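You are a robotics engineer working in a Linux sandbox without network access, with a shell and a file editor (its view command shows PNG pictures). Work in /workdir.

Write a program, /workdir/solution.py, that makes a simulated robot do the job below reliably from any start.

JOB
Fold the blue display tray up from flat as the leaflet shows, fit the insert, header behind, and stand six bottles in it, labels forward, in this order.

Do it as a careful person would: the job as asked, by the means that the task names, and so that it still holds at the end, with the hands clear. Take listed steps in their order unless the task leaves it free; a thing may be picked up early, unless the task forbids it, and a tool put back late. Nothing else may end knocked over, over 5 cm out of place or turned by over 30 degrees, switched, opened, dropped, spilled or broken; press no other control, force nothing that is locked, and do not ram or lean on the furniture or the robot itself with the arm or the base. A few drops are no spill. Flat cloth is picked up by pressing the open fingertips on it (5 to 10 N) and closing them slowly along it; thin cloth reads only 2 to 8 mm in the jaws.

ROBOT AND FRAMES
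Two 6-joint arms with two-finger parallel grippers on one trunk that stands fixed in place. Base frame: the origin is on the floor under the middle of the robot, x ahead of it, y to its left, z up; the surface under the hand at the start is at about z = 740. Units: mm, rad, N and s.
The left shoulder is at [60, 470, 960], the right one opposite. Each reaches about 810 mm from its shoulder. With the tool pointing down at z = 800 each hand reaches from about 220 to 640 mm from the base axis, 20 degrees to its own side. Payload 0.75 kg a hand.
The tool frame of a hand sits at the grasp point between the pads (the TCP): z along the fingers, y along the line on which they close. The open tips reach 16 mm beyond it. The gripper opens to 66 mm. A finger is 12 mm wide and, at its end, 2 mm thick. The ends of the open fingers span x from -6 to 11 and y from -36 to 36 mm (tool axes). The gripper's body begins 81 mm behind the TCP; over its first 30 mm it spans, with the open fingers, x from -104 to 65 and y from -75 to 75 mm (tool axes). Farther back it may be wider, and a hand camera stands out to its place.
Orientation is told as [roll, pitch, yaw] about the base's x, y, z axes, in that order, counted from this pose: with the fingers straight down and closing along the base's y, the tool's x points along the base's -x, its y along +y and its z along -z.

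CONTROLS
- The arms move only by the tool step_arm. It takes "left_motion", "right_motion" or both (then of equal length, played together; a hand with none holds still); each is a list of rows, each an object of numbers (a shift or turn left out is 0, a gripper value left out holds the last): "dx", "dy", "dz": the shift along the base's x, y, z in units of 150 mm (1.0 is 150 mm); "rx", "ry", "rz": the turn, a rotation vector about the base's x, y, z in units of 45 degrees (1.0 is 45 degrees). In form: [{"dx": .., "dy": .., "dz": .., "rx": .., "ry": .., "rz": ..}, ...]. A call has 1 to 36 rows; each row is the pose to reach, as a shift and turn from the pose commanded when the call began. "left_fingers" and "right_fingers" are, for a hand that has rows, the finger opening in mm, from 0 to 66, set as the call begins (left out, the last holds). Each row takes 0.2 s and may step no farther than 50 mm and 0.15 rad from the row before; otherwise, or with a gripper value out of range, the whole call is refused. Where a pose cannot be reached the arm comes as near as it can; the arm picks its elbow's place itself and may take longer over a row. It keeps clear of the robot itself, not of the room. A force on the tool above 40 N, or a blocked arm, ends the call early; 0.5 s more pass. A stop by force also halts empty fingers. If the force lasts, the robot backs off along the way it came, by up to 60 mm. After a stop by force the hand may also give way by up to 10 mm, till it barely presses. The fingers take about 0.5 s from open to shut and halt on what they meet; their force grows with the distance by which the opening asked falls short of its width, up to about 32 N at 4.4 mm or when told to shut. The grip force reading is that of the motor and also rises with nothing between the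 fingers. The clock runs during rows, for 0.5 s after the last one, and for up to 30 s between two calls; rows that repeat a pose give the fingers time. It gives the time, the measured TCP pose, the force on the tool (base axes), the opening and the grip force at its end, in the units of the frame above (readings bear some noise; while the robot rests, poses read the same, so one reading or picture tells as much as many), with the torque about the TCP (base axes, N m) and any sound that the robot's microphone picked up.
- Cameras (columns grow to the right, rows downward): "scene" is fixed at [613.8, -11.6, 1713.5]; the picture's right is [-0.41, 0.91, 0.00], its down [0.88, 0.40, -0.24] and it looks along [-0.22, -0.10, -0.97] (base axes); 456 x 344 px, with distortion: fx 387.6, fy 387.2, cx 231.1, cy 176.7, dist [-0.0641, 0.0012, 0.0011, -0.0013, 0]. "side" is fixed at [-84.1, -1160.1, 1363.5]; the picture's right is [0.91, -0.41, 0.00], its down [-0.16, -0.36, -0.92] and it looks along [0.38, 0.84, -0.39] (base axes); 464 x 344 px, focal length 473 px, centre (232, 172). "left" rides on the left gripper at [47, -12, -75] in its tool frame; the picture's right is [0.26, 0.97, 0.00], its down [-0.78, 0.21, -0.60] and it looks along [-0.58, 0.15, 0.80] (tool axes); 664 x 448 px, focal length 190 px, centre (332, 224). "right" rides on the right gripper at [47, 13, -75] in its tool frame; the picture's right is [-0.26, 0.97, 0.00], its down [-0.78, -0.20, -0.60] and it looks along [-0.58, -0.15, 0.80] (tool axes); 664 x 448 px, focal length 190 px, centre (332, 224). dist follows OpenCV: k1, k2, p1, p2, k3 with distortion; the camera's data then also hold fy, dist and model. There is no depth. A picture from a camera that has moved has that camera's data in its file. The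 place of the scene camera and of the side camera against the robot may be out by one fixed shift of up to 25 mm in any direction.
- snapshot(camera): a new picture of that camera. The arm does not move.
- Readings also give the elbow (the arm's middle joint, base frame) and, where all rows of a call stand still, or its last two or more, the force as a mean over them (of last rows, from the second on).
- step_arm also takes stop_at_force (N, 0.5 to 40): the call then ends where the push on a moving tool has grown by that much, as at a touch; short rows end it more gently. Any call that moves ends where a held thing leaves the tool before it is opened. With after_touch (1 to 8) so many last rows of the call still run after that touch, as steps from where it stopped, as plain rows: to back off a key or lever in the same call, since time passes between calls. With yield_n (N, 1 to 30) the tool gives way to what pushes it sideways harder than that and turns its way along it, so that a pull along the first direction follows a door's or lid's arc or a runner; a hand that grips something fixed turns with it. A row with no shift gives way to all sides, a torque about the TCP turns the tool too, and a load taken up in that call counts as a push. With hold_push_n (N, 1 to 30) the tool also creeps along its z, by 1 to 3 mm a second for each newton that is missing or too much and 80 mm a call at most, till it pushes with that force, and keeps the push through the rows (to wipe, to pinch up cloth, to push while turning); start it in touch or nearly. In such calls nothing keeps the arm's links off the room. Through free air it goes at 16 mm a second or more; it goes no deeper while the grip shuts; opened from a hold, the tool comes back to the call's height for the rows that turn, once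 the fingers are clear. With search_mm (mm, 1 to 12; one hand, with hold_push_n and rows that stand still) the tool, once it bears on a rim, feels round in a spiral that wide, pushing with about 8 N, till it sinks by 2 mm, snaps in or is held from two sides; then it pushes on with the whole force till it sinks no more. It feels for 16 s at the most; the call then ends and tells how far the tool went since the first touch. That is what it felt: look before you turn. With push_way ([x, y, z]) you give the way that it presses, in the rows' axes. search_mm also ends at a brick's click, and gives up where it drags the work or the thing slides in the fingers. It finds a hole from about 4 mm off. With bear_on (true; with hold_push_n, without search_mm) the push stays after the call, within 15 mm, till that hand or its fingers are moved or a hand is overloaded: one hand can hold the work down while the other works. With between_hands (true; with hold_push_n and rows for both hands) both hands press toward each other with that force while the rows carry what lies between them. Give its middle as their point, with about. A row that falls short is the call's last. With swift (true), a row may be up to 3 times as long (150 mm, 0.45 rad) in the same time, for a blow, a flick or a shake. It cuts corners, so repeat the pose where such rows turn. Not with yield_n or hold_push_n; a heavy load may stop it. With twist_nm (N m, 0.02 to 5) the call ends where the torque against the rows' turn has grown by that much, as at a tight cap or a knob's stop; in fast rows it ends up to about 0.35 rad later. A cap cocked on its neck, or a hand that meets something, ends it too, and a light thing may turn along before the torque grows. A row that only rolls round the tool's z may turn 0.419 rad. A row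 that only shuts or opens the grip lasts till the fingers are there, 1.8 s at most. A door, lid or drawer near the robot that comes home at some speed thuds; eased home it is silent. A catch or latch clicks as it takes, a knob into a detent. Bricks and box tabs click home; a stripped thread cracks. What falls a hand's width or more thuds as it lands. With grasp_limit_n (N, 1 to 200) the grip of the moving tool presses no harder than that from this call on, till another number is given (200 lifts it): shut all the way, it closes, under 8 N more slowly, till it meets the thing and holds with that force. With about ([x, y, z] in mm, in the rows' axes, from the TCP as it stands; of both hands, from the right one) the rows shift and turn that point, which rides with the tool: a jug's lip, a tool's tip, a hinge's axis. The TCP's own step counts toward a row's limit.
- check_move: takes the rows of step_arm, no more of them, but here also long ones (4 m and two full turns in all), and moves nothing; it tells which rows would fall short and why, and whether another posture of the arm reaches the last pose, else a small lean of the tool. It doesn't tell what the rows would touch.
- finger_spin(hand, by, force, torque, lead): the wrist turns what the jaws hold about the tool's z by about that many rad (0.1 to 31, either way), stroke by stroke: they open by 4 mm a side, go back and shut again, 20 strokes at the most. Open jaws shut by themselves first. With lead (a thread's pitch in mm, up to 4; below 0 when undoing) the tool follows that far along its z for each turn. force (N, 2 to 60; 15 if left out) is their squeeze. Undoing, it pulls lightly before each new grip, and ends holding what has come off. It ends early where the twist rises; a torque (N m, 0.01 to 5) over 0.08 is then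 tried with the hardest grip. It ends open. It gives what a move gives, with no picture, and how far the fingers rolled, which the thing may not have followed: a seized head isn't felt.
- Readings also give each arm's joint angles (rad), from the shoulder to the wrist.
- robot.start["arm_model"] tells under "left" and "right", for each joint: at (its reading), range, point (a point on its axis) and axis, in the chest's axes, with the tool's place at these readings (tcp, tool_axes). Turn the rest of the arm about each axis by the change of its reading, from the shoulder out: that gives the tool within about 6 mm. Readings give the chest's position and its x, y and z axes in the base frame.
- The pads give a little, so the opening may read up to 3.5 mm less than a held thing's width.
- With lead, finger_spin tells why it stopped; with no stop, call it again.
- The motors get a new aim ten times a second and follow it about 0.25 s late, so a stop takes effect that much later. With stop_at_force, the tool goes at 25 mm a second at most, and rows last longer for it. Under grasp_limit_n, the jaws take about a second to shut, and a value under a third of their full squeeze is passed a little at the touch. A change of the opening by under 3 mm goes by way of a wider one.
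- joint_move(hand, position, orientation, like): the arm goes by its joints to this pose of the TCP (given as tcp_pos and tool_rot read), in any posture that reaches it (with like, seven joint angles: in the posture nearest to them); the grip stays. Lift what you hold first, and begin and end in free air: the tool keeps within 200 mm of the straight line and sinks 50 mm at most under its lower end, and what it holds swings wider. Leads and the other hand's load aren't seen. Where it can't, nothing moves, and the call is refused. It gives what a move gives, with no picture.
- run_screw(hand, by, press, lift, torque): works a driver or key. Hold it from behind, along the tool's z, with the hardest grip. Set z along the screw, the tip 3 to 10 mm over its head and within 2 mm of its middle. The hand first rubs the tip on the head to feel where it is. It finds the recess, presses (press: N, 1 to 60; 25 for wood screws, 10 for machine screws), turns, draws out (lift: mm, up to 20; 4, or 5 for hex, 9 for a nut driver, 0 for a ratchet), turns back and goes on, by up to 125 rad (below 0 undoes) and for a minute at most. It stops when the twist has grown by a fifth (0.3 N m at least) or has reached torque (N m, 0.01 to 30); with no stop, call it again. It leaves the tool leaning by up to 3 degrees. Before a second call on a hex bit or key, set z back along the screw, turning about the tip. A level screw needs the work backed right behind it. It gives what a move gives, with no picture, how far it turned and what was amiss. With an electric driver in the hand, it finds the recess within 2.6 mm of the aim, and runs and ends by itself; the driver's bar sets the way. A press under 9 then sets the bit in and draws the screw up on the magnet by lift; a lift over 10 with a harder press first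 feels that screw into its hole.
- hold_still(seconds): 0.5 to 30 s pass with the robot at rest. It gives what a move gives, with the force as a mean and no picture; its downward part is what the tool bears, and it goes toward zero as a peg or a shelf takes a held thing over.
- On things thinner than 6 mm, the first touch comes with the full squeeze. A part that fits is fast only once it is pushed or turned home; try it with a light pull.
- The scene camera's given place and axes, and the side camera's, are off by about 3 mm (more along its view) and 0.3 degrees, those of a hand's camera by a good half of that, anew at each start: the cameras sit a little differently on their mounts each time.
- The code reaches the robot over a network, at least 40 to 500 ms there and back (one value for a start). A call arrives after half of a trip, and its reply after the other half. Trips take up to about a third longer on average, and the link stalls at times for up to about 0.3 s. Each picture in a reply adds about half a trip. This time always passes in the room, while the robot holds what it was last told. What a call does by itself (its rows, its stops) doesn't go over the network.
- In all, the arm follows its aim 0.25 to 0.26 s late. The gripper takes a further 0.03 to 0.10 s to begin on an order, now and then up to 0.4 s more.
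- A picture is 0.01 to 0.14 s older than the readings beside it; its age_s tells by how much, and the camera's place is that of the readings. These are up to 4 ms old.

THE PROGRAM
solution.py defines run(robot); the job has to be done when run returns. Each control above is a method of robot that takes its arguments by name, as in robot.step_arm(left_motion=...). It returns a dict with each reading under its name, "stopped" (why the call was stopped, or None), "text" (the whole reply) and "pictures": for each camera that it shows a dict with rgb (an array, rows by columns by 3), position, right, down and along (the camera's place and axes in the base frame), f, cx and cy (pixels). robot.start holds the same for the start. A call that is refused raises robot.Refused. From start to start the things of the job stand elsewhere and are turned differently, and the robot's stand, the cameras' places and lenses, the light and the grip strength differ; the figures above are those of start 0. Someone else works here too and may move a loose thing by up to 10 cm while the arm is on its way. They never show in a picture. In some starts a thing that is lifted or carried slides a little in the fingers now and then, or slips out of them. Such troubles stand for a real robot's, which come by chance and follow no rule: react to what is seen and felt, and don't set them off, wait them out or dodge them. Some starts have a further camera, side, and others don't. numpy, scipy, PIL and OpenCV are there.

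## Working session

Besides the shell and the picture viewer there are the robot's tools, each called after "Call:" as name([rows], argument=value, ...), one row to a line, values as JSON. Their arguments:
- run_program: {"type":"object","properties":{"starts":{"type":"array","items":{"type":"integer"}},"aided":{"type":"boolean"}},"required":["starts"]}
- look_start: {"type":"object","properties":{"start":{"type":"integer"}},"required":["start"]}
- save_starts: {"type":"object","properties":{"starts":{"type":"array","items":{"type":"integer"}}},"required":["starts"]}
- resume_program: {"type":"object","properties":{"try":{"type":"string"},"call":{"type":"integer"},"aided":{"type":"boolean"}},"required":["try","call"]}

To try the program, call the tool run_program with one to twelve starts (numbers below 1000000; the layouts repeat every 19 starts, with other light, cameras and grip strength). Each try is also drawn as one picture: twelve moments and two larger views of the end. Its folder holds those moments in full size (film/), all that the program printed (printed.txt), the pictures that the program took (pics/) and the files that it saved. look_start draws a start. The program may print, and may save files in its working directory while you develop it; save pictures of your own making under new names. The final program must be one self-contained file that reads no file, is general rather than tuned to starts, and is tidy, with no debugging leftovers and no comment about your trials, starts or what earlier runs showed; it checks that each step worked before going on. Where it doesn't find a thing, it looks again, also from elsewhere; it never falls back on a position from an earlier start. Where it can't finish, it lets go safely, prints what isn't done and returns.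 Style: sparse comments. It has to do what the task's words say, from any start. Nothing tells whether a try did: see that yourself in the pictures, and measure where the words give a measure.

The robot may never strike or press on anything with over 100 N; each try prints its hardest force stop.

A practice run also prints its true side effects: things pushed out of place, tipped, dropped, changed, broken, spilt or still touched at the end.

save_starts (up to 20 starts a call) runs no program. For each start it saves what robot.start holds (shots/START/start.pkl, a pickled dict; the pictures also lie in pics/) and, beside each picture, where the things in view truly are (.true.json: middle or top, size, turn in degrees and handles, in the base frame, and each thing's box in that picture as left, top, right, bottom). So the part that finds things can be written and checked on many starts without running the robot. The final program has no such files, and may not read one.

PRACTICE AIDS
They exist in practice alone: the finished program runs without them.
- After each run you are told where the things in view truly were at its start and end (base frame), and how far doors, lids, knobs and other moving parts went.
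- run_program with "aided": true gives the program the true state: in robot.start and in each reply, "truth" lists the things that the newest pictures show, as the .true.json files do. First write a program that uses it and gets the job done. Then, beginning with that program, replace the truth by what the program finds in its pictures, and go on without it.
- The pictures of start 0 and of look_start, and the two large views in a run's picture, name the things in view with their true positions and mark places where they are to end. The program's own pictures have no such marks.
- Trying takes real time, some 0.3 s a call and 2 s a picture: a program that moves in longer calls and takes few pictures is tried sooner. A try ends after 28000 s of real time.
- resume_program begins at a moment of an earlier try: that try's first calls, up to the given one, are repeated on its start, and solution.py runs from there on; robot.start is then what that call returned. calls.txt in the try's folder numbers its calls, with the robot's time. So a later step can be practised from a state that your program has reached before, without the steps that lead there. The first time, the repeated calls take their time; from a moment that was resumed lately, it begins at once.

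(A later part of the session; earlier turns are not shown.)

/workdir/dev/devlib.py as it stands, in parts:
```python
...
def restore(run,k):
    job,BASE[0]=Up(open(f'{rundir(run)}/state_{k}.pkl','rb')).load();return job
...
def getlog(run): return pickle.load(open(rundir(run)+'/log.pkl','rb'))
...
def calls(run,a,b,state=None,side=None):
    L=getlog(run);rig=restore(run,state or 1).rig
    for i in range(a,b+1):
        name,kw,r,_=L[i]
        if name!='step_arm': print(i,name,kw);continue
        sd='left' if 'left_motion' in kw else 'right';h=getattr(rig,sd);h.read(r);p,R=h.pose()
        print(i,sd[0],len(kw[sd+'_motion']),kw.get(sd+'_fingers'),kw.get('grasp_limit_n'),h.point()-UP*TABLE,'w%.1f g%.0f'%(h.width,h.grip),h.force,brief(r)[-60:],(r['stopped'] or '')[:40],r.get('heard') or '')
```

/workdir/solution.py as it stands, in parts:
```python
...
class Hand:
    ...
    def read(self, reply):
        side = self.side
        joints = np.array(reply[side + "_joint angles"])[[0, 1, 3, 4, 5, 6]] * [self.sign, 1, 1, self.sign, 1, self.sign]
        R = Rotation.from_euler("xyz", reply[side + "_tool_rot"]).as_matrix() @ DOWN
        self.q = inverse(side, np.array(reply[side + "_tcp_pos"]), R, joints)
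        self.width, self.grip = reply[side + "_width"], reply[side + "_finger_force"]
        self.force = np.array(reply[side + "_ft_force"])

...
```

```bash
cd /workdir && cat src/e_rig.py src/i_job.py src/c_hand.py
```

```text
# ---------------------------------------------------------------- moving

def tool(yaw=0.0, lean=0.0, toward=None):
    """Fingers down and closing along yaw + 90 degrees, then leaned so that they point toward a heading."""
    toward = yaw if toward is None else toward
    return expm(lean * vec(np.sin(toward), -np.cos(toward), 0)) @ rz(yaw) @ DOWN


def tool_yaw(R):
    return np.arctan2(-R[0, 1], R[1, 1])


def above(pose, height):
    return pose[0] + UP * height, pose[1]


class Rig:
    def __init__(self, robot):
        self.robot = robot
        self.left, self.right = self.hands = [Hand(robot, "left"), Hand(robot, "right")]
        self.clicks = 0

    def move(self, hand, *poses, fingers=None, step=30.0, turn=0.11, rest=1, learn=False, **options):
        """Moves a hand along straight lines through the poses."""
        goals, commands = hand.plan(poses, step, turn), [hand.command]
        for goal in goals + goals[-1:] * rest:
            command = hand.lead(goal)
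            commands += between(commands[-1], command, pieces(commands[-1], command, 48, 0.14))
        if fingers is not None:
            options[hand.side + "_fingers"] = float(fingers)
        for first in range(1, len(commands), 36):
            try:
                reply = self.robot.step_arm(**{hand.side + "_motion": hand.rows(commands[first:first + 36])}, **options)
            except self.robot.Refused as refusal:
                hand.resync(commands[first - 1])
                raise Failed(str(refusal))
            self.clicks += str(reply.get("heard")).count("click")
            for each in self.hands:
                each.read(reply)
                if reply["stopped"]:
                    each.resync()
            if reply["stopped"]:
                raise (Slipped if "left the tool" in reply["stopped"] else Failed)(reply["stopped"])
            if "out of reach" in reply["text"]:
                hand.resync(hand.command)
                raise Failed(f"the {hand.side} arm fell short")
        if learn:
            hand.learn()

    def travel(self, hand, p, R, clear=0.0, load=(), **options):
        self.move(hand, *hand.route(p, R, clear, load), step=42, turn=0.13, learn=True, **options)

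    def place(self, hand, p, R, focus=TIP):
        """Goes to a pose in free air and corrects if it is well off it."""
        for tolerance in (2.2, 3.0, 0):
            self.move(hand, (p, R))
            hand.learn(focus)
            if np.linalg.norm(hand.point(focus) - p - R @ focus) < tolerance:
                break

    def home(self, hand):
        self.travel(hand, vec(250, -560 * hand.sign, TABLE + 230), DOWN, 150, fingers=66, grasp_limit_n=200)

    def aside(self, hand):
        self.travel(hand, vec(330, -300 * hand.sign, TABLE + 190), DOWN, 150)

    def gaze(self, hand, target, distance, yaw=None, lean=0.0, toward=0.0, clear=140.0):
        """Takes a picture of a point; the hand leans outward as far as it needs to."""
        out = hand.bearing(target)
        yaw = out if yaw is None else yaw
        for more in np.arange(0, 1.1, 0.08):
            R = tool(0, more, out) @ DOWN @ tool(yaw, lean, toward)
            ray = R @ unit([-0.12, 0, 1])
            p = target - ray * distance - R @ hand.mount[0]
            p += ray * min((p[2] + HULL @ R[2]).min() - TABLE - clear, 0) / -ray[2]
            if hand.room((p, R)) > 0.06:
                self.travel(hand, p, R, clear, fingers=66, grasp_limit_n=200, rest=2)
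                return hand.look()
        raise Failed(f"the {hand.side} hand cannot look at {np.round(target)}")

    def scene(self):
        return View(self.robot.snapshot(camera="scene")["pictures"]["scene"])


# ---------------------------------------------------------------- the job

class Job:
    def __init__(self, robot):
        self.rig = Rig(robot)
        self.folder, self.bottles, self.insert = Folder(self.rig), Bottles(self.rig), Insert(self.rig)
        self.sightings, self.blanks = [], []

    def sight(self, hand, distance, clear, *turns):
        """Looks at the flat blank with the hand turned in several ways, and fits the arm's errors to what it sees."""
        folder, good = self.folder, 0
        for yaw, lean, toward in turns:
            view = self.rig.gaze(hand, frame(folder.tray).origin, distance, yaw, lean, toward, clear)
            tray, _ = spot_tray(view, folder.tray)
            pose = vec(*[tray[name] for name in PLACE])
            seen = sight_blank(view, pose)
            log("sight", hand.side, pose, seen and "%.2f" % seen[3])
            if seen is None or seen[3] < 0.5:
                continue
            for blanks in (self.blanks, self.blanks + [pose]):
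                sightings = self.sightings + [(view, len(blanks) - 1, seen)]
                cals, blanks, errors = calibrate(self.rig.hands, sightings, blanks)
                log("cal", len(blanks), blanks[-1], abs(errors).max(1))
                if abs(errors).max() < 2.5:
                    self.sightings, self.blanks, (self.rig.left.cal, self.rig.right.cal) = sightings, blanks, cals
                    folder.tray.update(zip(PLACE, blanks[-1]))
                    good += 1
                    break
        if good < 2:
            raise Failed("the blank's outline was not seen well")

    def new_blank(self):
        self.blanks.append(vec(*[self.folder.tray[name] for name in PLACE]))

    def learn_arms(self):
        for hand in self.rig.hands:
            self.rig.home(hand)
        self.folder.tray, misfit = spot_tray(self.rig.scene(), self.folder.tray)
        if misfit > 0.12:
            self.folder.find()
        self.new_blank()
        for hand in self.rig.hands[::-1]:
            out = hand.bearing(frame(self.folder.tray).origin)
            self.sight(hand, 300, 140, (out, 0, 0), (out + 0.9, 0.2, out + 1.2), (out - 0.9, 0.2, out - 1.2))
            self.rig.home(hand)

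    def clear_bottles(self):
        self.bottles.clear_away()
        self.rig.home(self.rig.left)

    def find_insert(self):
        """Finds the loose insert; the right arm may hide it from the scene camera."""
        rig, guesses = self.rig, []
        for park in (rig.home, rig.aside):
            park(rig.right)
            guesses.append(spot_insert(rig.scene()))
        places = [pose[0][:2] for _, pose in sorted(guesses, key=lambda guess: -guess[0]) if pose]
        self.insert.find(rig.right, places[:1] + [(400, -480), (400, -650), (540, -480), (400, -300)] + places[1:])

    def clear_insert(self):
        self.find_insert()
        p, R = self.insert.pose
        if any(x < 600 and y > -400 for x, y, _ in SLAB @ R.T + p):
            self.insert.set_aside()

    def square_blank(self):
        folder, rig = self.folder, self.rig
        for _ in range(8):
            folder.see(rig.right, {}, x=60, z=190)
            if folder.settled(WALL_STATIONS[1], 15):
                break
        else:
            raise Failed("the blank does not slide")
        rig.aside(rig.left)
        self.new_blank()
        half = np.pi / 2
        self.sight(rig.right, 200, 60, (0, 0.5, half), (-0.5, 0.1, 0), (half, 0.3, half))
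        rig.home(rig.right)
        self.sight(rig.left, 200, 60, (-half, 0.3, -half), (0, 0.5, -half), (half, 0.35, -half))
        rig.travel(rig.left, frame(folder.tray).at(-260, 0, 140), rig.left.aim()[1], 100)

    def right_ears(self):
        folder, rig = self.folder, self.rig
        rig.aside(rig.right)
        folder.hold(rig.left, EAR_STATION)
        folder.fold_ears(rig.right)
        folder.let_go(rig.left)

    def end(self, hand, holder, station, sweep_station=None):
        folder, rig = self.folder, self.rig
        if not folder.is_shut(hand):
            rig.aside(hand)
            folder.hold(holder, station)
            folder.fold_ears(hand)
            if sweep_station:
                folder.draw_to(holder, sweep_station)
                folder.see(hand, {})
            folder.close_end(hand, holder)
            folder.let_go(holder)
        rig.aside(holder)
        folder.lock_end(hand)

    def fit_insert(self):
        """Fits the insert, unless it is seen to sit in the tray already, and checks it."""
        rig, folder, insert = self.rig, self.folder, self.insert
        rig.home(rig.left)
        for _ in range(2):
            view = folder.overlook(rig.right, x=60, z=200)
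            seen, rims = fit_insert(view, level(*[folder.tray[name] for name in PLACE], CARD))
            log("in tray", rims, seen[0])
            if rims > 3 and header_shown(view, seen):
                insert.pose = seen
                return rig.home(rig.right)
            self.find_insert()
            folder.see(rig.right, {}, x=60)
            if folder.away(LAST_STATION) > 60:
                folder.face_front()
                raise Failed("the tray had moved")
            insert.fit(level(*[folder.tray[name] for name in PLACE], CARD))
        raise Failed("the insert does not sit in the tray")

    def add_bottle(self):
        rig, bottles = self.rig, self.bottles
        if not (bottles.insert and bottles.loose):
            near = (bottles.insert or self.insert.pose)[0]
            if bottles.insert and bottles.tick_off(rig.gaze(rig.left, near, 300, clear=150)):
                return
            places = near[:2] + [(0, 0), (0, 90), (0, -90), (90, 0), (-90, 0)]
            bottles.insert = self.insert.find(rig.left, places, CARD, bottles.empty)
            bottles.survey()
        bottles.stand_in()

    def stand_back(self):
        """Puts down what the hands hold, opens them and takes them away from the work."""
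        rig = self.rig
        for carrier in (self.bottles, self.insert):
            with contextlib.suppress(Failed):
                carrier.put_back()
            carrier.grip = None
        self.bottles.loose, self.folder.held = [], None
        for hand in rig.hands:
            hand.bear()
            p, R = hand.pose()
            if hand.point()[2] < TABLE + 130:
                with contextlib.suppress(Failed):
                    rig.move(hand, (p + UP * 2, R), fingers=min(hand.width + 14, 66), grasp_limit_n=200, rest=2)
                with contextlib.suppress(Failed):
                    rig.move(hand, (p + UP * 60, R))
        for hand in rig.hands:
            with contextlib.suppress(Failed):
                rig.home(hand)

    def attempt(self, name, step):
        for _ in range(8):
            try:
                step()
                return True
            except Exception as problem:
                print(f"{name}: {problem}")
                self.stand_back()
        return False

    def steps(self):
        rig, folder = self.rig, self.folder
        return [("finding the blank", self.learn_arms),
                ("moving the bottles aside", self.clear_bottles),
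                ("moving the insert aside", self.clear_insert),
                ("squaring the blank", self.square_blank),
                ("the back wall", lambda: folder.raise_wall(1)),
                ("the front wall", lambda: folder.raise_wall(-1)),
                ("the right ears", self.right_ears),
                ("the left end", lambda: self.end(rig.left, rig.right, EAR_STATION, BEND_STATION)),
                ("the right end", lambda: self.end(rig.right, rig.left, LAST_STATION)),
                ("turning the print to the front", folder.face_front),
                ("the insert", self.fit_insert),
                *[(f"bottle {k + 1}", self.add_bottle) for k in range(6)],
                ("taking the hand away", lambda: rig.home(rig.left))]


def run(robot):
    job = Job(robot)
    steps = job.steps()
    while steps and job.attempt(*steps[0]):
        steps.pop(0)
    print("Not done: " + ", ".join(name for name, _ in steps) if steps else "Done.")


# ---------------------------------------------------------------- hands

PLAY = vec(3.6, 11.3, 7.6, 2, 1.5, 4) * 1e-3
SAG = vec(2.4, 2.5, 14, 7) * 1e-3
GIVE = vec(4, 4, 4, 8, 4, 8) * 1e-3
HULL = np.array([(4, y, 16) for y in (-35, 35)] + [(x, y, -77) for x in (-24, 24) for y in (-77, 77)]
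                + [(x, y, z) for x, z in ((66, -72), (-120, -97)) for y in (-26, 26)], float)


def pieces(a, b, step, turn):
    return int(np.ceil(max(1, np.linalg.norm(b[0] - a[0]) / step, np.linalg.norm(logm(b[1] @ a[1].T)) / turn)))


def between(a, b, n):
    spin = logm(b[1] @ a[1].T)
    return [(a[0] + (b[0] - a[0]) * k / n, expm(spin * k / n) @ a[1]) for k in range(1, n + 1)]


class Hand:
    """One arm. Poses are true poses; friction and sag in the joints are made up for."""

    def __init__(self, robot, side):
        self.robot, self.side = robot, side
        self.sign = 1 if side == "right" else -1
        self.cal = np.zeros(len(CAL_SD))
        self.q = None
        self.read(robot.start)
        p, R = forward(side, self.q - np.r_[0, SAG * gravity(side, self.q), 0])
        self.command, self.goal = (p, DOWN if np.linalg.norm(logm(R @ DOWN.T)) < 0.04 else R), self.q.copy()
        self.way = np.zeros(6)
        self.push, self.contact, self.loading = np.zeros(3), TIP, False
        self.mount = fit_mount(robot.start["pictures"][side], side, self.width)

    def read(self, reply):
        side = self.side
        joints = np.array(reply[side + "_joint angles"])[[0, 1, 3, 4, 5, 6]] * [self.sign, 1, 1, self.sign, 1, self.sign]
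        R = Rotation.from_euler("xyz", reply[side + "_tool_rot"]).as_matrix() @ DOWN
        self.q = inverse(side, np.array(reply[side + "_tcp_pos"]), R, joints)
        self.width, self.grip = reply[side + "_width"], reply[side + "_finger_force"]
        self.force = np.array(reply[side + "_ft_force"])

    def pose(self):
        return actual(self.side, self.q, self.cal)

    def aim(self):
        return actual(self.side, self.goal, self.cal)

    def point(self, offset=TIP):
        p, R = self.pose()
        return p + R @ offset

    def joints(self, p, R, near=None):
        """The joint readings at which the tool is truly at this pose."""
        q = inverse(self.side, p, R, near)
        for _ in range(4):
            (pr, Rr), (pa, Ra) = forward(self.side, q), actual(self.side, q, self.cal)
            q = inverse(self.side, pr + p - pa, R @ Ra.T @ Rr, q)
        return q

    def room(self, *poses):
        """How far the joints stay from their limits, and elbow and wrist from being straight, in all these poses."""
        Q = np.array([self.joints(*pose) for pose in poses])
        straight = min((Q[:, 2].min() - Q_LOW[2]) / 3, Q[:, 4].min() - 0.2)
        return min((Q - Q_LOW).min(), (Q_HIGH - Q).min(), straight, 1.9 - abs(Q[:, 3]).max())

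    def plan(self, poses, step=30.0, turn=0.12):
        """Joint goals along straight lines through the poses."""
        last, goals = self.aim(), [self.goal]
        for pose in poses:
            for p, R in between(last, pose, pieces(last, pose, step, turn)):
                goals.append(self.joints(p, R, goals[-1]))
                if not in_range(goals[-1], -0.03):
                    raise Failed(f"the {self.side} arm cannot reach {np.round(p)}")
            last = pose
        return goals[1:]

    def route(self, p, R, clear=0.0, load=()):
        """Poses on a way up, across and down; across, no part of the hand or its load is lower than clear."""
        hull = np.vstack([HULL, *load])

        def raised(p, R):
            return p + UP * max(TABLE + clear - (p[2] + hull @ R[2]).min(), 0), R

        first, last = raised(*self.aim()), raised(p, R)
        q0, q1 = self.joints(*first, self.goal), self.joints(*last)
        w0, w1 = chain(self.side, q0)[1], chain(self.side, q1)[1]
        n, poses = int(max(abs(q1 - q0)[3:].max() / 0.3, np.linalg.norm(w1 - w0) / 90)) + 1, [first]
        for t in np.arange(1, n) / n:
            q = inverse(self.side, w0 + (w1 - w0) * t - UP * HAND, DOWN)
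            q[3:] = (q0 + (q1 - q0) * t)[3:]
            poses.append(raised(*actual(self.side, q, self.cal)))
        return poses + [last, (p, R)]

    def torques(self, q):
        """What the joints must add (N m) for the hand to push with the force wanted."""
        def work(q):
            p, R = forward(self.side, q)
            return (p + R @ self.contact) @ self.push / 1000
        return jacobian(work, q, np.full(6, 1e-5))[1] if self.push.any() else np.zeros(6)

    def bear(self, force=(0, 0, 0), contact=None):
        """From the next move on, this point of the hand pushes with that force."""
        self.push, self.contact = np.array(force, float), self.contact if contact is None else contact
        self.loading = self.push.any()

    def lead(self, q):
        """The command for a joint goal; each joint is led by its sag and by its friction's dead band."""
        torque = self.torques(q)
        if self.loading:
            loaded = np.minimum(abs(torque) / 0.5, 1)
            self.way = self.way * (1 - loaded) + np.sign(torque) * loaded
        else:
            self.way = np.clip(self.way + (q - self.goal) / 0.001, -1, 1)
        self.goal, self.loading = q, False
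        led = q + self.way * PLAY + torque * GIVE
        led[1:5] -= SAG * gravity(self.side, q)
        return forward(self.side, np.clip(led, Q_LOW, Q_HIGH))

    def rows(self, commands):
        (p0, R0), self.command = self.command, commands[-1]
        values = [[*(p - p0) / 150, *logm(R @ R0.T) / (np.pi / 4)] for p, R in commands]
        return [dict(zip(("dx", "dy", "dz", "rx", "ry", "rz"), map(float, v))) for v in values]

    def learn(self, focus=TIP):
        """Takes what the hand, at rest in free air, still lacks of its goal as an error of the command."""
        (p, R), (p1, R1) = self.aim(), self.pose()
        if np.linalg.norm(logm(R @ R1.T)) < 0.02:
            p1, R1 = p1 + (R1 - R) @ focus, R
        self.command = self.command[0] + p1 - p, R1 @ R.T @ self.command[1]
        self.goal = self.joints(p1, R1, self.goal)

    def resync(self, command=None):
        """Plans on from where the hand is; after a stop, that is its command too."""
        self.command, self.goal, self.way = command or forward(self.side, self.q), self.q.copy(), np.zeros(6)
        self.bear()

    def lag(self):
        """How far the fingertips stand above their goal."""
        p, R = self.aim()
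        return (self.point() - p - R @ TIP)[2]

    def bearing(self, p):
        """The heading from the shoulder to a point."""
        return np.arctan2(*(p - SHOULDER[self.side])[1::-1])

    def glide(self, first, last, pivot):
        """The room and the poses of the best level way: the pivot goes straight, the hand turns about the upright."""
        a, b = (p + R @ pivot for p, R in (first, last))
        turn, ways = heading(last[1] @ first[1].T), []
        for spin in (turn, turn - 2 * np.pi * np.sign(turn + 1e-9)):
            turned = [(t, rz(spin * ramp(t, 0.15, 0.9)) @ first[1]) for t in np.linspace(0, 1, 5 + int(abs(spin) / 0.3))]
            poses = [(a + (b - a) * t - R @ pivot, R) for t, R in turned[:-1]] + [last]
            jump = abs(np.diff([self.joints(*pose)[5] for pose in poses])).max()
            ways.append((self.room(*poses) - (jump > 2) - 0.001 * abs(spin), poses))
            if ways[0][0] > 0.05:
                break
        return max(ways, key=lambda way: way[0])

    def look(self):
        pic = self.robot.snapshot(camera=self.side)["pictures"][self.side]
        view = View(pic, *self.camera(self.q, self.cal))
        view.hand, view.q, view.free = self, self.q.copy(), finger_mask(view, self.mount, self.width)
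        return view

    def camera(self, q, cal):
        p, R = actual(self.side, q, cal)
        return p + R @ self.mount[0], R @ self.mount[1]
```

```bash
cd /workdir && cp -r src dev/src_073 && ./sol "last=5" && cat solution.py && cat runs/071_start415/printed.txt | head -5; grep -n "stop" runs/073_start434/calls.txt runs/071_start415/calls.txt | head; grep -l "passed its limit" runs/0[5-7]*/printed.txt runs/0[5-7]*/out.txt 2>/dev/null
```

```text
exec(open('/workdir/dev/devlib.py').read())
def run(robot): dev_run(robot,lambda r:play(r,last=5))
the front wall: stopped in row 6 (left hand): the force on the tool passed its limit at 40 N (the readings are from after the stop); the commanded pose is now the measured one
Traceback (most recent call last):
runs/057_start203/printed.txt
runs/057_start208/printed.txt
runs/071_start415/printed.txt
runs/073_start434/printed.txt
runs/054_start102/out.txt
runs/054_start111/out.txt
runs/055_start117/out.txt
runs/055_start118/out.txt
runs/061_start210/out.txt
runs/062_start230/out.txt
runs/064_start241/out.txt
```

Call:
run_program(starts=[434,415], aided=true)

```text
start 434: the program ran to its end; ended at 534 s after 253 calls; force stops 0; side effects: none; picture: runs/074_start434/film.png
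truly, at the start (base frame, mm): blue display tray middle [386.0, -89.0, 741.0], turned -63.0 degrees; white display insert middle [519.0, -393.0, 802.0], turned 1.0 degrees; syrup bottle middle [334.0, 193.0, 788.0], turned -135.0 degrees; syrup bottle middle [281.0, 299.0, 788.0], turned 177.0 degrees; syrup bottle middle [402.0, 213.0, 788.0], turned -86.0 degrees; syrup bottle middle [401.0, 314.0, 788.0], turned 137.0 degrees; syrup bottle middle [514.0, 203.0, 788.0], turned -143.0 degrees; syrup bottle middle [507.0, 274.0, 788.0], turned -151.0 degrees; blue display tray left outer wall middle [334.0, 13.0, 741.0], turned to 0.0 degrees (shut 90.0, open 0.0); blue display tray left wall top middle [323.0, 36.0, 741.0], turned to -0.0 degrees (shut 90.0, open 0.0); blue display tray left front ear middle [263.0, -24.0, 741.0], turned to -0.0 degrees (shut 90.0, open 0.0); blue display tray front wall middle [312.0, -126.0, 741.0], turned to -0.0 degrees (shut 90.0, open 0.0); blue display tray left inner wall middle [311.0, 59.0, 741.0], turned to -0.0 degrees (shut 90.0, open 0.0); blue display tray left back ear middle [407.0, 48.0, 741.0], turned to 0.0 degrees (shut 90.0, open 0.0); blue display tray back wall middle [459.0, -53.0, 741.0], turned to -0.0 degrees (shut 90.0, open 0.0); blue display tray right outer wall middle [437.0, -192.0, 741.0], turned to 0.0 degrees (shut 90.0, open 0.0)
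truly, at the end (base frame, mm): blue display tray middle [416.0, -93.0, 741.0], turned -90.0 degrees; white display insert middle [401.0, -509.0, 802.0], turned -90.0 degrees; syrup bottle middle [344.0, 381.0, 788.0], turned -135.0 degrees; syrup bottle middle [313.0, 325.0, 788.0], turned 177.0 degrees; syrup bottle middle [552.0, 327.0, 788.0], turned -86.0 degrees; syrup bottle middle [401.0, 314.0, 788.0], turned 137.0 degrees; syrup bottle middle [613.0, 326.0, 788.0], turned -142.0 degrees; syrup bottle middle [492.0, 327.0, 788.0], turned -151.0 degrees; blue display tray right back ear middle [476.0, -206.0, 763.0], turned to 1.3 degrees (shut 90.0, open 0.0); blue display tray right wall top middle [417.0, -233.0, 741.0], turned to -0.0 degrees (shut 90.0, open 0.0); blue display tray right outer wall middle [417.0, -207.0, 741.0], turned to 0.2 degrees (shut 90.0, open 0.0); blue display tray right inner wall middle [417.0, -259.0, 741.0], turned to 0.0 degrees (shut 90.0, open 0.0); blue display tray right front ear middle [356.0, -207.0, 763.0], turned to -1.2 degrees (shut 90.0, open 0.0); blue display tray back wall middle [476.0, -93.0, 765.0], turned to 86.5 degrees (shut 90.0, open 0.0); blue display tray front wall middle [356.0, -93.0, 765.0], turned to 85.8 degrees (shut 90.0, open 0.0); blue display tray left back ear middle [476.0, 21.0, 763.0], turned to -1.1 degrees (shut 90.0, open 0.0)
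truly, parts that move: blue display tray left outer wall turns from 90 (shut) to 0 (open) degrees: 0 at the start, 0 to 0.5 on the way, 0.2 at the end; blue display tray left wall top turns from 90 (shut) to 0 (open) degrees: -0 at the start, -0 to 0.1 on the way, 0 at the end; blue display tray left front ear turns from 90 (shut) to 0 (open) degrees: -0 at the start, -6.6 to 0.4 on the way, -1.2 at the end; blue display tray front wall turns from 90 (shut) to 0 (open) degrees: -0 at the start, -0 to 144.1 on the way, 85.8 at the end; blue display tray left inner wall turns from 90 (shut) to 0 (open) degrees: -0 at the start, -0 to -0 on the way, -0 at the end; blue display tray left back ear turns from 90 (shut) to 0 (open) degrees: 0 at the start, -9.3 to 0.4 on the way, -1.1 at the end; blue display tray back wall turns from 90 (shut) to 0 (open) degrees: -0 at the start, -0 to 145.5 on the way, 86.5 at the end; blue display tray right outer wall turns from 90 (shut) to 0 (open) degrees: 0 at the start, 0 to 0.9 on the way, 0.2 at the end

start 415: the program ran to its end; ended at 580 s after 280 calls; force stops 0; side effects: none; picture: runs/074_start415/film.png
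truly, at the start (base frame, mm): blue display tray middle [386.0, -89.0, 741.0], turned -63.0 degrees; white display insert middle [519.0, -393.0, 802.0], turned 1.0 degrees; syrup bottle middle [334.0, 193.0, 788.0], turned -135.0 degrees; syrup bottle middle [281.0, 299.0, 788.0], turned 177.0 degrees; syrup bottle middle [402.0, 214.0, 788.0], turned -86.0 degrees; syrup bottle middle [400.0, 314.0, 788.0], turned 137.0 degrees; syrup bottle middle [514.0, 204.0, 788.0], turned -142.0 degrees; syrup bottle middle [507.0, 274.0, 788.0], turned -151.0 degrees; blue display tray left inner wall middle [311.0, 59.0, 741.0], turned to -0.0 degrees (shut 90.0, open 0.0); blue display tray left back ear middle [407.0, 49.0, 741.0], turned to 0.0 degrees (shut 90.0, open 0.0); blue display tray left wall top middle [323.0, 36.0, 741.0], turned to -0.0 degrees (shut 90.0, open 0.0); blue display tray left front ear middle [263.0, -23.0, 741.0], turned to -0.0 degrees (shut 90.0, open 0.0); blue display tray front wall middle [312.0, -126.0, 741.0], turned to -0.0 degrees (shut 90.0, open 0.0); blue display tray left outer wall middle [334.0, 13.0, 741.0], turned to 0.0 degrees (shut 90.0, open 0.0); blue display tray back wall middle [459.0, -52.0, 741.0], turned to -0.0 degrees (shut 90.0, open 0.0); blue display tray right front ear middle [365.0, -227.0, 741.0], turned to 0.0 degrees (shut 90.0, open 0.0)
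truly, at the end (base frame, mm): blue display tray middle [416.0, -93.0, 741.0], turned -89.0 degrees; white display insert middle [399.0, -508.0, 802.0], turned -90.0 degrees; syrup bottle middle [343.0, 381.0, 788.0], turned -135.0 degrees; syrup bottle middle [281.0, 299.0, 788.0], turned 177.0 degrees; syrup bottle middle [553.0, 326.0, 788.0], turned -86.0 degrees; syrup bottle middle [400.0, 314.0, 788.0], turned 137.0 degrees; syrup bottle middle [611.0, 326.0, 788.0], turned -142.0 degrees; syrup bottle middle [493.0, 327.0, 788.0], turned -151.0 degrees; blue display tray right back ear middle [476.0, -206.0, 763.0], turned to 1.5 degrees (shut 90.0, open 0.0); blue display tray right wall top middle [417.0, -233.0, 741.0], turned to -0.1 degrees (shut 90.0, open 0.0); blue display tray right outer wall middle [417.0, -207.0, 741.0], turned to 0.4 degrees (shut 90.0, open 0.0); blue display tray right inner wall middle [418.0, -258.0, 742.0], turned to 0.0 degrees (shut 90.0, open 0.0); blue display tray right front ear middle [357.0, -207.0, 763.0], turned to -1.2 degrees (shut 90.0, open 0.0); blue display tray back wall middle [476.0, -92.0, 765.0], turned to 86.3 degrees (shut 90.0, open 0.0); blue display tray front wall middle [356.0, -93.0, 765.0], turned to 86.1 degrees (shut 90.0, open 0.0); blue display tray left back ear middle [476.0, 22.0, 763.0], turned to -1.1 degrees (shut 90.0, open 0.0)
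truly, parts that move: blue display tray left inner wall turns from 90 (shut) to 0 (open) degrees: -0 at the start, -0.1 to -0 on the way, -0.1 at the end; blue display tray left back ear turns from 90 (shut) to 0 (open) degrees: 0 at the start, -8.4 to 0.4 on the way, -1.1 at the end; blue display tray left wall top turns from 90 (shut) to 0 (open) degrees: -0 at the start, -0.1 to 0.1 on the way, 0.1 at the end; blue display tray left front ear turns from 90 (shut) to 0 (open) degrees: -0 at the start, -7.5 to 0.5 on the way, -1.2 at the end; blue display tray front wall turns from 90 (shut) to 0 (open) degrees: -0 at the start, -0 to 144.6 on the way, 86.1 at the end; blue display tray left outer wall turns from 90 (shut) to 0 (open) degrees: 0 at the start, 0 to 0.5 on the way, 0.2 at the end; blue display tray back wall turns from 90 (shut) to 0 (open) degrees: -0 at the start, -0 to 145.1 on the way, 86.3 at the end; blue display tray right front ear turns from 90 (shut) to 0 (open) degrees: 0 at the start, -7.5 to 0.7 on the way, -1.2 at the end
```

```bash
cd /workdir && cp dev/solution_073.py solution.py && cat > dev/an21.py <<'E'
exec(open('/workdir/dev/devlib.py').read())
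import sys
for run in sys.argv[1:]:
    L=getlog(run);a=restore(run,5) ;A=BASE[0];restore(run,6);B=BASE[0]
    print('==',run,A,B)
    calls(run,A+1,B,5)
E
python3 dev/an21.py 074_start434 | cut -c1-150; ls runs/073_start434/pics | sed -n 40,90p | tr '\n' ' '
```

```text
== 074_start434 206 253
207 r 6 66.0 200 [ 450.  -224.8  122.5] w66.0 g0 [-4.6 -2.5  0.8] bw=87 @416,-90,741 -89 t0  
208 snapshot {'camera': 'right'}
209 r 7 66.0 200 [ 344.1 -176.4   72.9] w66.0 g0 [ 2.9  1.8 -1.4] bw=87 @416,-90,741 -89 t0  
210 r 3 None None [ 341.  -159.8   14.3] w66.0 g0 [-1.8 -3.2  1.7] bw=87 @416,-90,741 -89 t0  
211 r 2 None None [ 342.7 -158.1    6.7] w66.0 g0 [-2.7 -1.8  1.6] bw=87 @416,-90,741 -89 t0  
212 r 1 None None [ 342.3 -159.3    3.4] w66.0 g0 [-0.5 -0.3  1.2] bw=87 @416,-90,741 -89 t0  
213 r 1 None None [ 342.3 -159.8    2.2] w65.7 g0 [ 1.9  2.4 18.8] bw=87 @416,-90,741 -89 t0  
214 l 19 66.0 200 [340.1   3.2  66.3] w65.5 g0 [-1.4  4.3  1.4]  @416,-90,741 -89 t0  
215 l 3 None None [341.2 -20.8  17.5] w65.5 g0 [-3.2  4.2  1.6]  @416,-90,741 -89 t0  
216 l 2 None None [342.  -21.2   5.3] w65.5 g0 [-2.9  3.9  1.9]  @416,-90,741 -89 t0  
217 l 1 None None [342.4 -22.    3.7] w65.5 g0 [-2.6  3.7  3.7]  @416,-90,741 -89 t0  
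218 l 1 None None [342.5 -21.9   3.7] w65.8 g0 [ 0.  -0.1  9.2]  @416,-90,741 -89 t0  
219 l 5 55.55 9 [340.7 -23.    3.2] w58.7 g1 [-5.5  7.1 10.9]  @415,-90,741 -89 t0  
220 l 2 52.55 None [340.4 -23.    3. ] w56.0 g6 [-0.7  0.5 20.6]  @416,-90,741 -89 t0  
221 l 2 None None [340.7 -23.1   4.8] w55.8 g6 [-5.9  7.2 20.2] fw=5 @416,-90,741 -89 t0  
222 r 5 52.55 10 [ 343.8 -160.6    2.2] w61.6 g9 [-4.4 -3.9 22.7] fw=5 @415,-90,741 -90 t0  
223 l 1 None None [339.9 -23.7   5.7] w54.0 g1 [-2.9  2.4 -1. ] fw=5 @416,-90,741 -90 t0  
224 l 4 66.0 200 [344.8 -16.5  55. ] w66.0 g0 [ 3.  -4.4 -2.4] fw=5 @416,-90,741 -90 t0  
225 r 11 45.6 None [ 347.6 -160.4   18.9] w49.7 g6 [-3.7 -3.6 16.3] fw=48 @416,-90,741 -90 t0  
226 r 3 51.7 None [ 340.6 -160.    11.2] w50.8 g0 [ 0.6  0.9 11.7] fw=22 @419,-90,741 -90 t0  
227 r 1 None None [ 341.9 -160.9   13.8] w51.7 g0 [ 0.5 -0.2 -1.9] fw=22 @420,-90,741 -90 t0  
228 r 5 66.0 200 [ 353.7 -165.1   81. ] w65.9 g0 [ 0.3 -0.6 -2.1] fw=22 @420,-90,741 -90 t0  
229 l 7 None None [419.2 109.9 123.6] w66.0 g0 [ 3.7 -3.1 -0.8] fw=22 @420,-90,741 -90 t0  
230 r 8 66.0 200 [ 453.  -225.3  123.2] w65.9 g0 [-4.5 -2.5  0.6]  @420,-90,741 -90 t0  
231 snapshot {'camera': 'right'}
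232 r 21 None None [ 324.1 -296.5  176.4] w65.9 g0 [3.2 2.4 0.4]  @420,-90,741 -90 t0  
233 l 14 0.0 200 [426.4 -55.2  71.7] w0.1 g26 [0.9 0.6 1.3] bw=86 fw=22 @420,-90,741 -90 t0  
234 l 4 None None [427.1 -57.4   9.9] w0.1 g26 [-3.2  5.   2. ] bw=86 fw=22 @420,-90,741 -90 t0  
235 l 1 None None [429.1 -55.1   4.1] w0.1 g26 [ 0.  -0.2  1. ] bw=86 fw=22 @420,-90,741 -90 t0  
236 l 1 None None [429.  -54.4   2.1] w0.1 g26 [-0.6 -0.4 12.7] bw=86 fw=22 @420,-90,741 -90 t0  
237 r 17 26.0 200 [ 323.6 -163.4   52.6] w25.9 g0 [ 0.8 -0.8  0.4] bw=86 fw=22 @420,-90,741 -90 t0  
238 r 3 None None [ 325.5 -163.2   17.2] w25.9 g0 [-2.2 -2.2  1.8] bw=86 fw=22 @420,-90,741 -90 t0  
239 r 2 None None [ 326.2 -162.1   10.8] w25.9 g0 [-0.6 -2.1  2.9] bw=86 fw=22 @420,-90,741 -90 t0  
240 r 16 None None [ 357.8 -161.6   35.2] w26.0 g1 [-1.4  0.4 -4.7] bw=86 fw=62 @420,-91,741 -90 t0  
241 r 6 0.0 20 [ 347.5 -161.    32.7] w1.1 g19 [ 3.2  4.  -0.9] bw=86 fw=64 @420,-91,741 -90 t0  
242 l 7 None None [428.3 -54.1 125.7] w0.1 g26 [ 0.2 -1.5 -1.7] fw=63 bw=86 @419,-89,742 -90 t1  
243 l 14 None None [324.8 300.2 172.5] w0.1 g26 [ 3.  -1.8 -1.3] fw=62 bw=86 @419,-89,742 -90 t1  
244 r 6 0.0 200 [ 363.8 -160.8   37.7] w0.6 g33 [-2.2 -2.3  1.6] fw=88 bw=86 @421,-92,741 -90 t0  
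245 r 4 None None [ 322.  -148.5   38.3] w0.6 g33 [ 3.1  3.  -1. ] fw=88 bw=86 @379,-79,741 -90 t0  
246 r 16 None None [ 352.  -147.4   25. ] w0.7 g34 [-5.1 -3.2  3.5] rfe=-4 fw=143 bw=89 lfe=-4 @378,-78,742 -90 t1  
247 hold_still {'seconds': 10}
248 r 10 None None [ 321.6 -149.2   37.7] w0.6 g33 [ 3.   2.2 -2.4] fw=90 bw=86 @378,-79,741 -89 t0  
249 r 5 None None [ 360.1 -163.    37.8] w0.6 g33 [-3.5 -2.   2.9] fw=90 bw=86 @416,-93,741 -90 t0  
250 r 1 40.0 None [ 360.3 -162.7   37.8] w39.8 g0 [0.  1.  0.8] fw=86 bw=86 @416,-93,741 -90 t0  
251 r 3 None None [ 359.9 -165.1   89.2] w39.8 g0 [-0.3  0.2 -3. ] fw=86 bw=86 @416,-93,741 -90 t0  
252 r 8 66.0 200 [ 450.  -226.5  124. ] w65.9 g0 [-3.2 -1.4  0.1] bw=86 fw=86 @416,-93,741 -90 t0  
253 snapshot {'camera': 'right'}
067_left.png 070_left.json 070_left.png 078_left.json 078_left.png 086_left.json 086_left.png 088_left.json 088_left.png 095_left.json 095_left.png 102_left.json 102_left.png 106_scene.json 106_scene.png 108_scene.json 108_scene.png 110_right.json 110_right.png 112_right.json 112_right.png 120_right.json 120_right.png 126_right.json 126_right.png 148_right.json 148_right.png 160_right.json 160_right.png 164_right.json 164_right.png 166_right.json 166_right.png 169_right.json 169_right.png 172_left.json 172_left.png 175_left.json 175_left.png 177_left.json 177_left.png 180_right.json 180_right.png 206_right.json 206_right.png 231_right.json 231_right.png 233_right.json 233_right.png 255_right.json 255_right.png 
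```

```bash
cd /workdir && for r in 073_start434 071_start415; do echo == $r; awk '$1>=195 && $1<=290 {printf "%s:%s%s ", $1,$2,($4=="snapshot"?"S":($4=="hold_still"?"H":""))}' runs/$r/calls.txt; echo; done; for r in 057_start203 057_start208; do grep "passed its limit" runs/$r/printed.txt | cut -c1-90; done; for r in 054_start102 054_start111 055_start117 055_start118 061_start210 062_start230; do echo $r; grep -A2 "passed its limit" runs/$r/out.txt | cut -c1-200 | head -4; done
```

```text
== 073_start434
195:415.5 196:415.8S 197:418.6 198:420.1 199:421.3 200:422.4 201:423.6 202:428.7 203:430.1 204:431.4 205:432.5 206:433.6 207:435.5 208:437.2 209:438.7 210:440.1 211:441.5 212:443.0 213:449.0 214:454.1 215:458.7 216:459.1S 217:461.8 218:463.2 219:464.5 220:465.5 221:466.5 222:472.2 223:473.7 224:475.0 225:476.1 226:477.2 227:479.0 228:480.2 229:481.5 230:483.4 231:484.4 232:486.1 233:489.1 234:491.1 235:492.1 236:493.9 237:496.2 238:498.6 239:498.9S 240:504.4 241:508.0 242:509.6 243:510.7 244:511.9 245:516.8 246:518.2 247:519.5 248:523.5 249:525.5 250:527.8 251:531.4 252:533.5 253:535.1 254:539.2 255:550.0H 256:552.9 257:554.8 258:556.4 259:557.8 260:560.3 261:560.7S 262:567.5 263:572.5 264:572.9S 265:576.1 266:577.5 267:579.5 268:580.5 269:583.0 270:584.0 271:588.8 272:589.1S 273:592.3 274:593.8 275:595.6 276:603.3 277:612.1H 278:615.2 279:617.5 280:622.0 281:623.4 282:625.2 283:632.9 284:641.7H 285:644.8 286:647.1 287:651.8 288:652.1S 289:654.1 290:656.0 
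== 071_start415
195:378.0S 196:383.6 197:387.6 198:389.2 199:390.2 200:391.2 201:396.4 202:397.8 203:399.0 204:400.2 205:404.0 206:406.0 207:408.2 208:411.7 209:414.0 210:415.1 211:419.2 212:430.1H 213:432.9 214:434.8 215:436.8 216:438.4 217:440.8 218:441.1S 219:443.6 220:443.9S 221:446.6 222:448.2 223:449.4 224:450.4 225:451.4 226:456.1 227:457.5 228:458.8 229:459.9 230:460.9 231:463.2 232:464.4 233:465.7 234:467.5 235:468.5 236:470.1 237:473.1 238:475.0 239:476.0 240:477.8 241:480.0 242:482.4 243:482.7S 244:485.5 245:486.9 246:488.1 247:489.2 248:490.3 249:492.5 250:493.9 251:495.1 252:496.3 253:497.4 254:498.4 255:500.8 256:502.0 257:503.2 258:505.0 259:506.0 260:507.6 261:510.6 262:512.5 263:513.5 264:515.3 265:517.5 266:519.9 267:520.2S 268:523.0 269:524.6 270:525.9 271:526.9 272:527.9 273:530.1 274:531.5 275:532.7 276:533.7 277:534.7 278:536.6 279:537.8 280:539.0 281:540.9 282:541.9 283:543.6 284:546.6 285:548.5 286:549.6 287:551.5 288:553.7 289:556.1 290:556.4S 
the back wall: stopped in row 3 (right hand): the force on the tool passed its limit at 40
the front wall: stopped in row 2 (left hand): the force on the tool passed its limit at 40
054_start102
   !! 404 stopped in row 2 (right hand): the force on the tool passed its limit at 40 N (t []
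the right end: stopped in row 2 (right hand): the force on the tool passed its limit at 40 N (the readings are from after the stop); the commanded pose is now the measured one
   FAIL at 404 [('<lambda>', 2052), ('end', 1991), ('close_end', 1376), ('squeeze_end', 1395), ('brush', 1349), ('move', 925)]
413 see 339.5 45.3 -96.3 b=87.5 f=89.8 lbe=84.7 lfe=82.6 li=90.0 lo=90.0 lt=90.0 rbe=84.6 rfe=83.7 ri=63.9 ro=26.5 rt=53.5 0.0048 | lwt=88 low=89 liw=91 lbe=90 lfe=90 fw=90 bw=86 rfe=94 @335,47,741 -9
054_start111
   !! 467 stopped in row 2 (right hand): the force on the tool passed its limit at 40 N (t []
the right end: stopped in row 2 (right hand): the force on the tool passed its limit at 40 N (the readings are from after the stop); the commanded pose is now the measured one
   FAIL at 467 [('<lambda>', 2052), ('end', 1991), ('close_end', 1376), ('squeeze_end', 1395), ('brush', 1349), ('move', 925)]
476 see 339.2 46.5 -96.0 b=87.1 f=89.3 lbe=85.2 lfe=83.0 li=90.0 lo=90.0 lt=90.0 rbe=84.4 rfe=95.2 ri=64.4 ro=41.8 rt=65.6 0.0051 | lwt=90 low=89 liw=90 lfe=90 lbe=90 fw=90 bw=86 rfe=97 @334,49,741 -9
055_start117
   !! 174 stopped in row 1 (left hand): the force on the tool passed its limit at 40 N (th []
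the back wall: stopped in row 1 (left hand): the force on the tool passed its limit at 40 N (the readings are from after the stop); the commanded pose is now the measured one
   FAIL at 174 [('<lambda>', 2049), ('raise_wall', 1260), ('pinch_up', 1178), ('move', 923)]
182 see 380.5 -88.7 -89.0 b=-1.9 0.0030 |  @378,-93,741 -89 t0
055_start118
   !! 235 stopped in row 2 (left hand): the force on the tool passed its limit at 40 N (th []
the front wall: stopped in row 2 (left hand): the force on the tool passed its limit at 40 N (the readings are from after the stop); the commanded pose is now the measured one
   FAIL at 235 [('<lambda>', 2050), ('raise_wall', 1260), ('pinch_up', 1177), ('catch', 1168), ('move', 923)]
243 see 416.5 -94.2 -90.4 b=88.0 0.0034 | bw=87 @414,-88,741 -90 t0
061_start210
   !! 157 stopped in row 2 (right hand): the force on the tool passed its limit at 40 N (t []
squaring the blank: stopped in row 2 (right hand): the force on the tool passed its limit at 40 N (the readings are from after the stop); the commanded pose is now the measured one
   FAIL at 157 [('square_blank', 2016), ('settled', 1134), ('drag', 1111), ('slide', 1099), ('move', 923)]
163 see 363.0 -79.8 -93.7  0.0006 |  @357,-79,741 -94 t0
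062_start230
   !! 126 stopped in row 3 (right hand): the force on the tool passed its limit at 40 N (t []
squaring the blank: stopped in row 3 (right hand): the force on the tool passed its limit at 40 N (the readings are from after the stop); the commanded pose is now the measured one
   FAIL at 126 [('square_blank', 2019), ('settled', 1131), ('drag', 1105), ('slide', 1093), ('move', 917)]
132 see 373.5 -241.1 -88.7  0.0014 |  @377,-239,741 -88 t0
```

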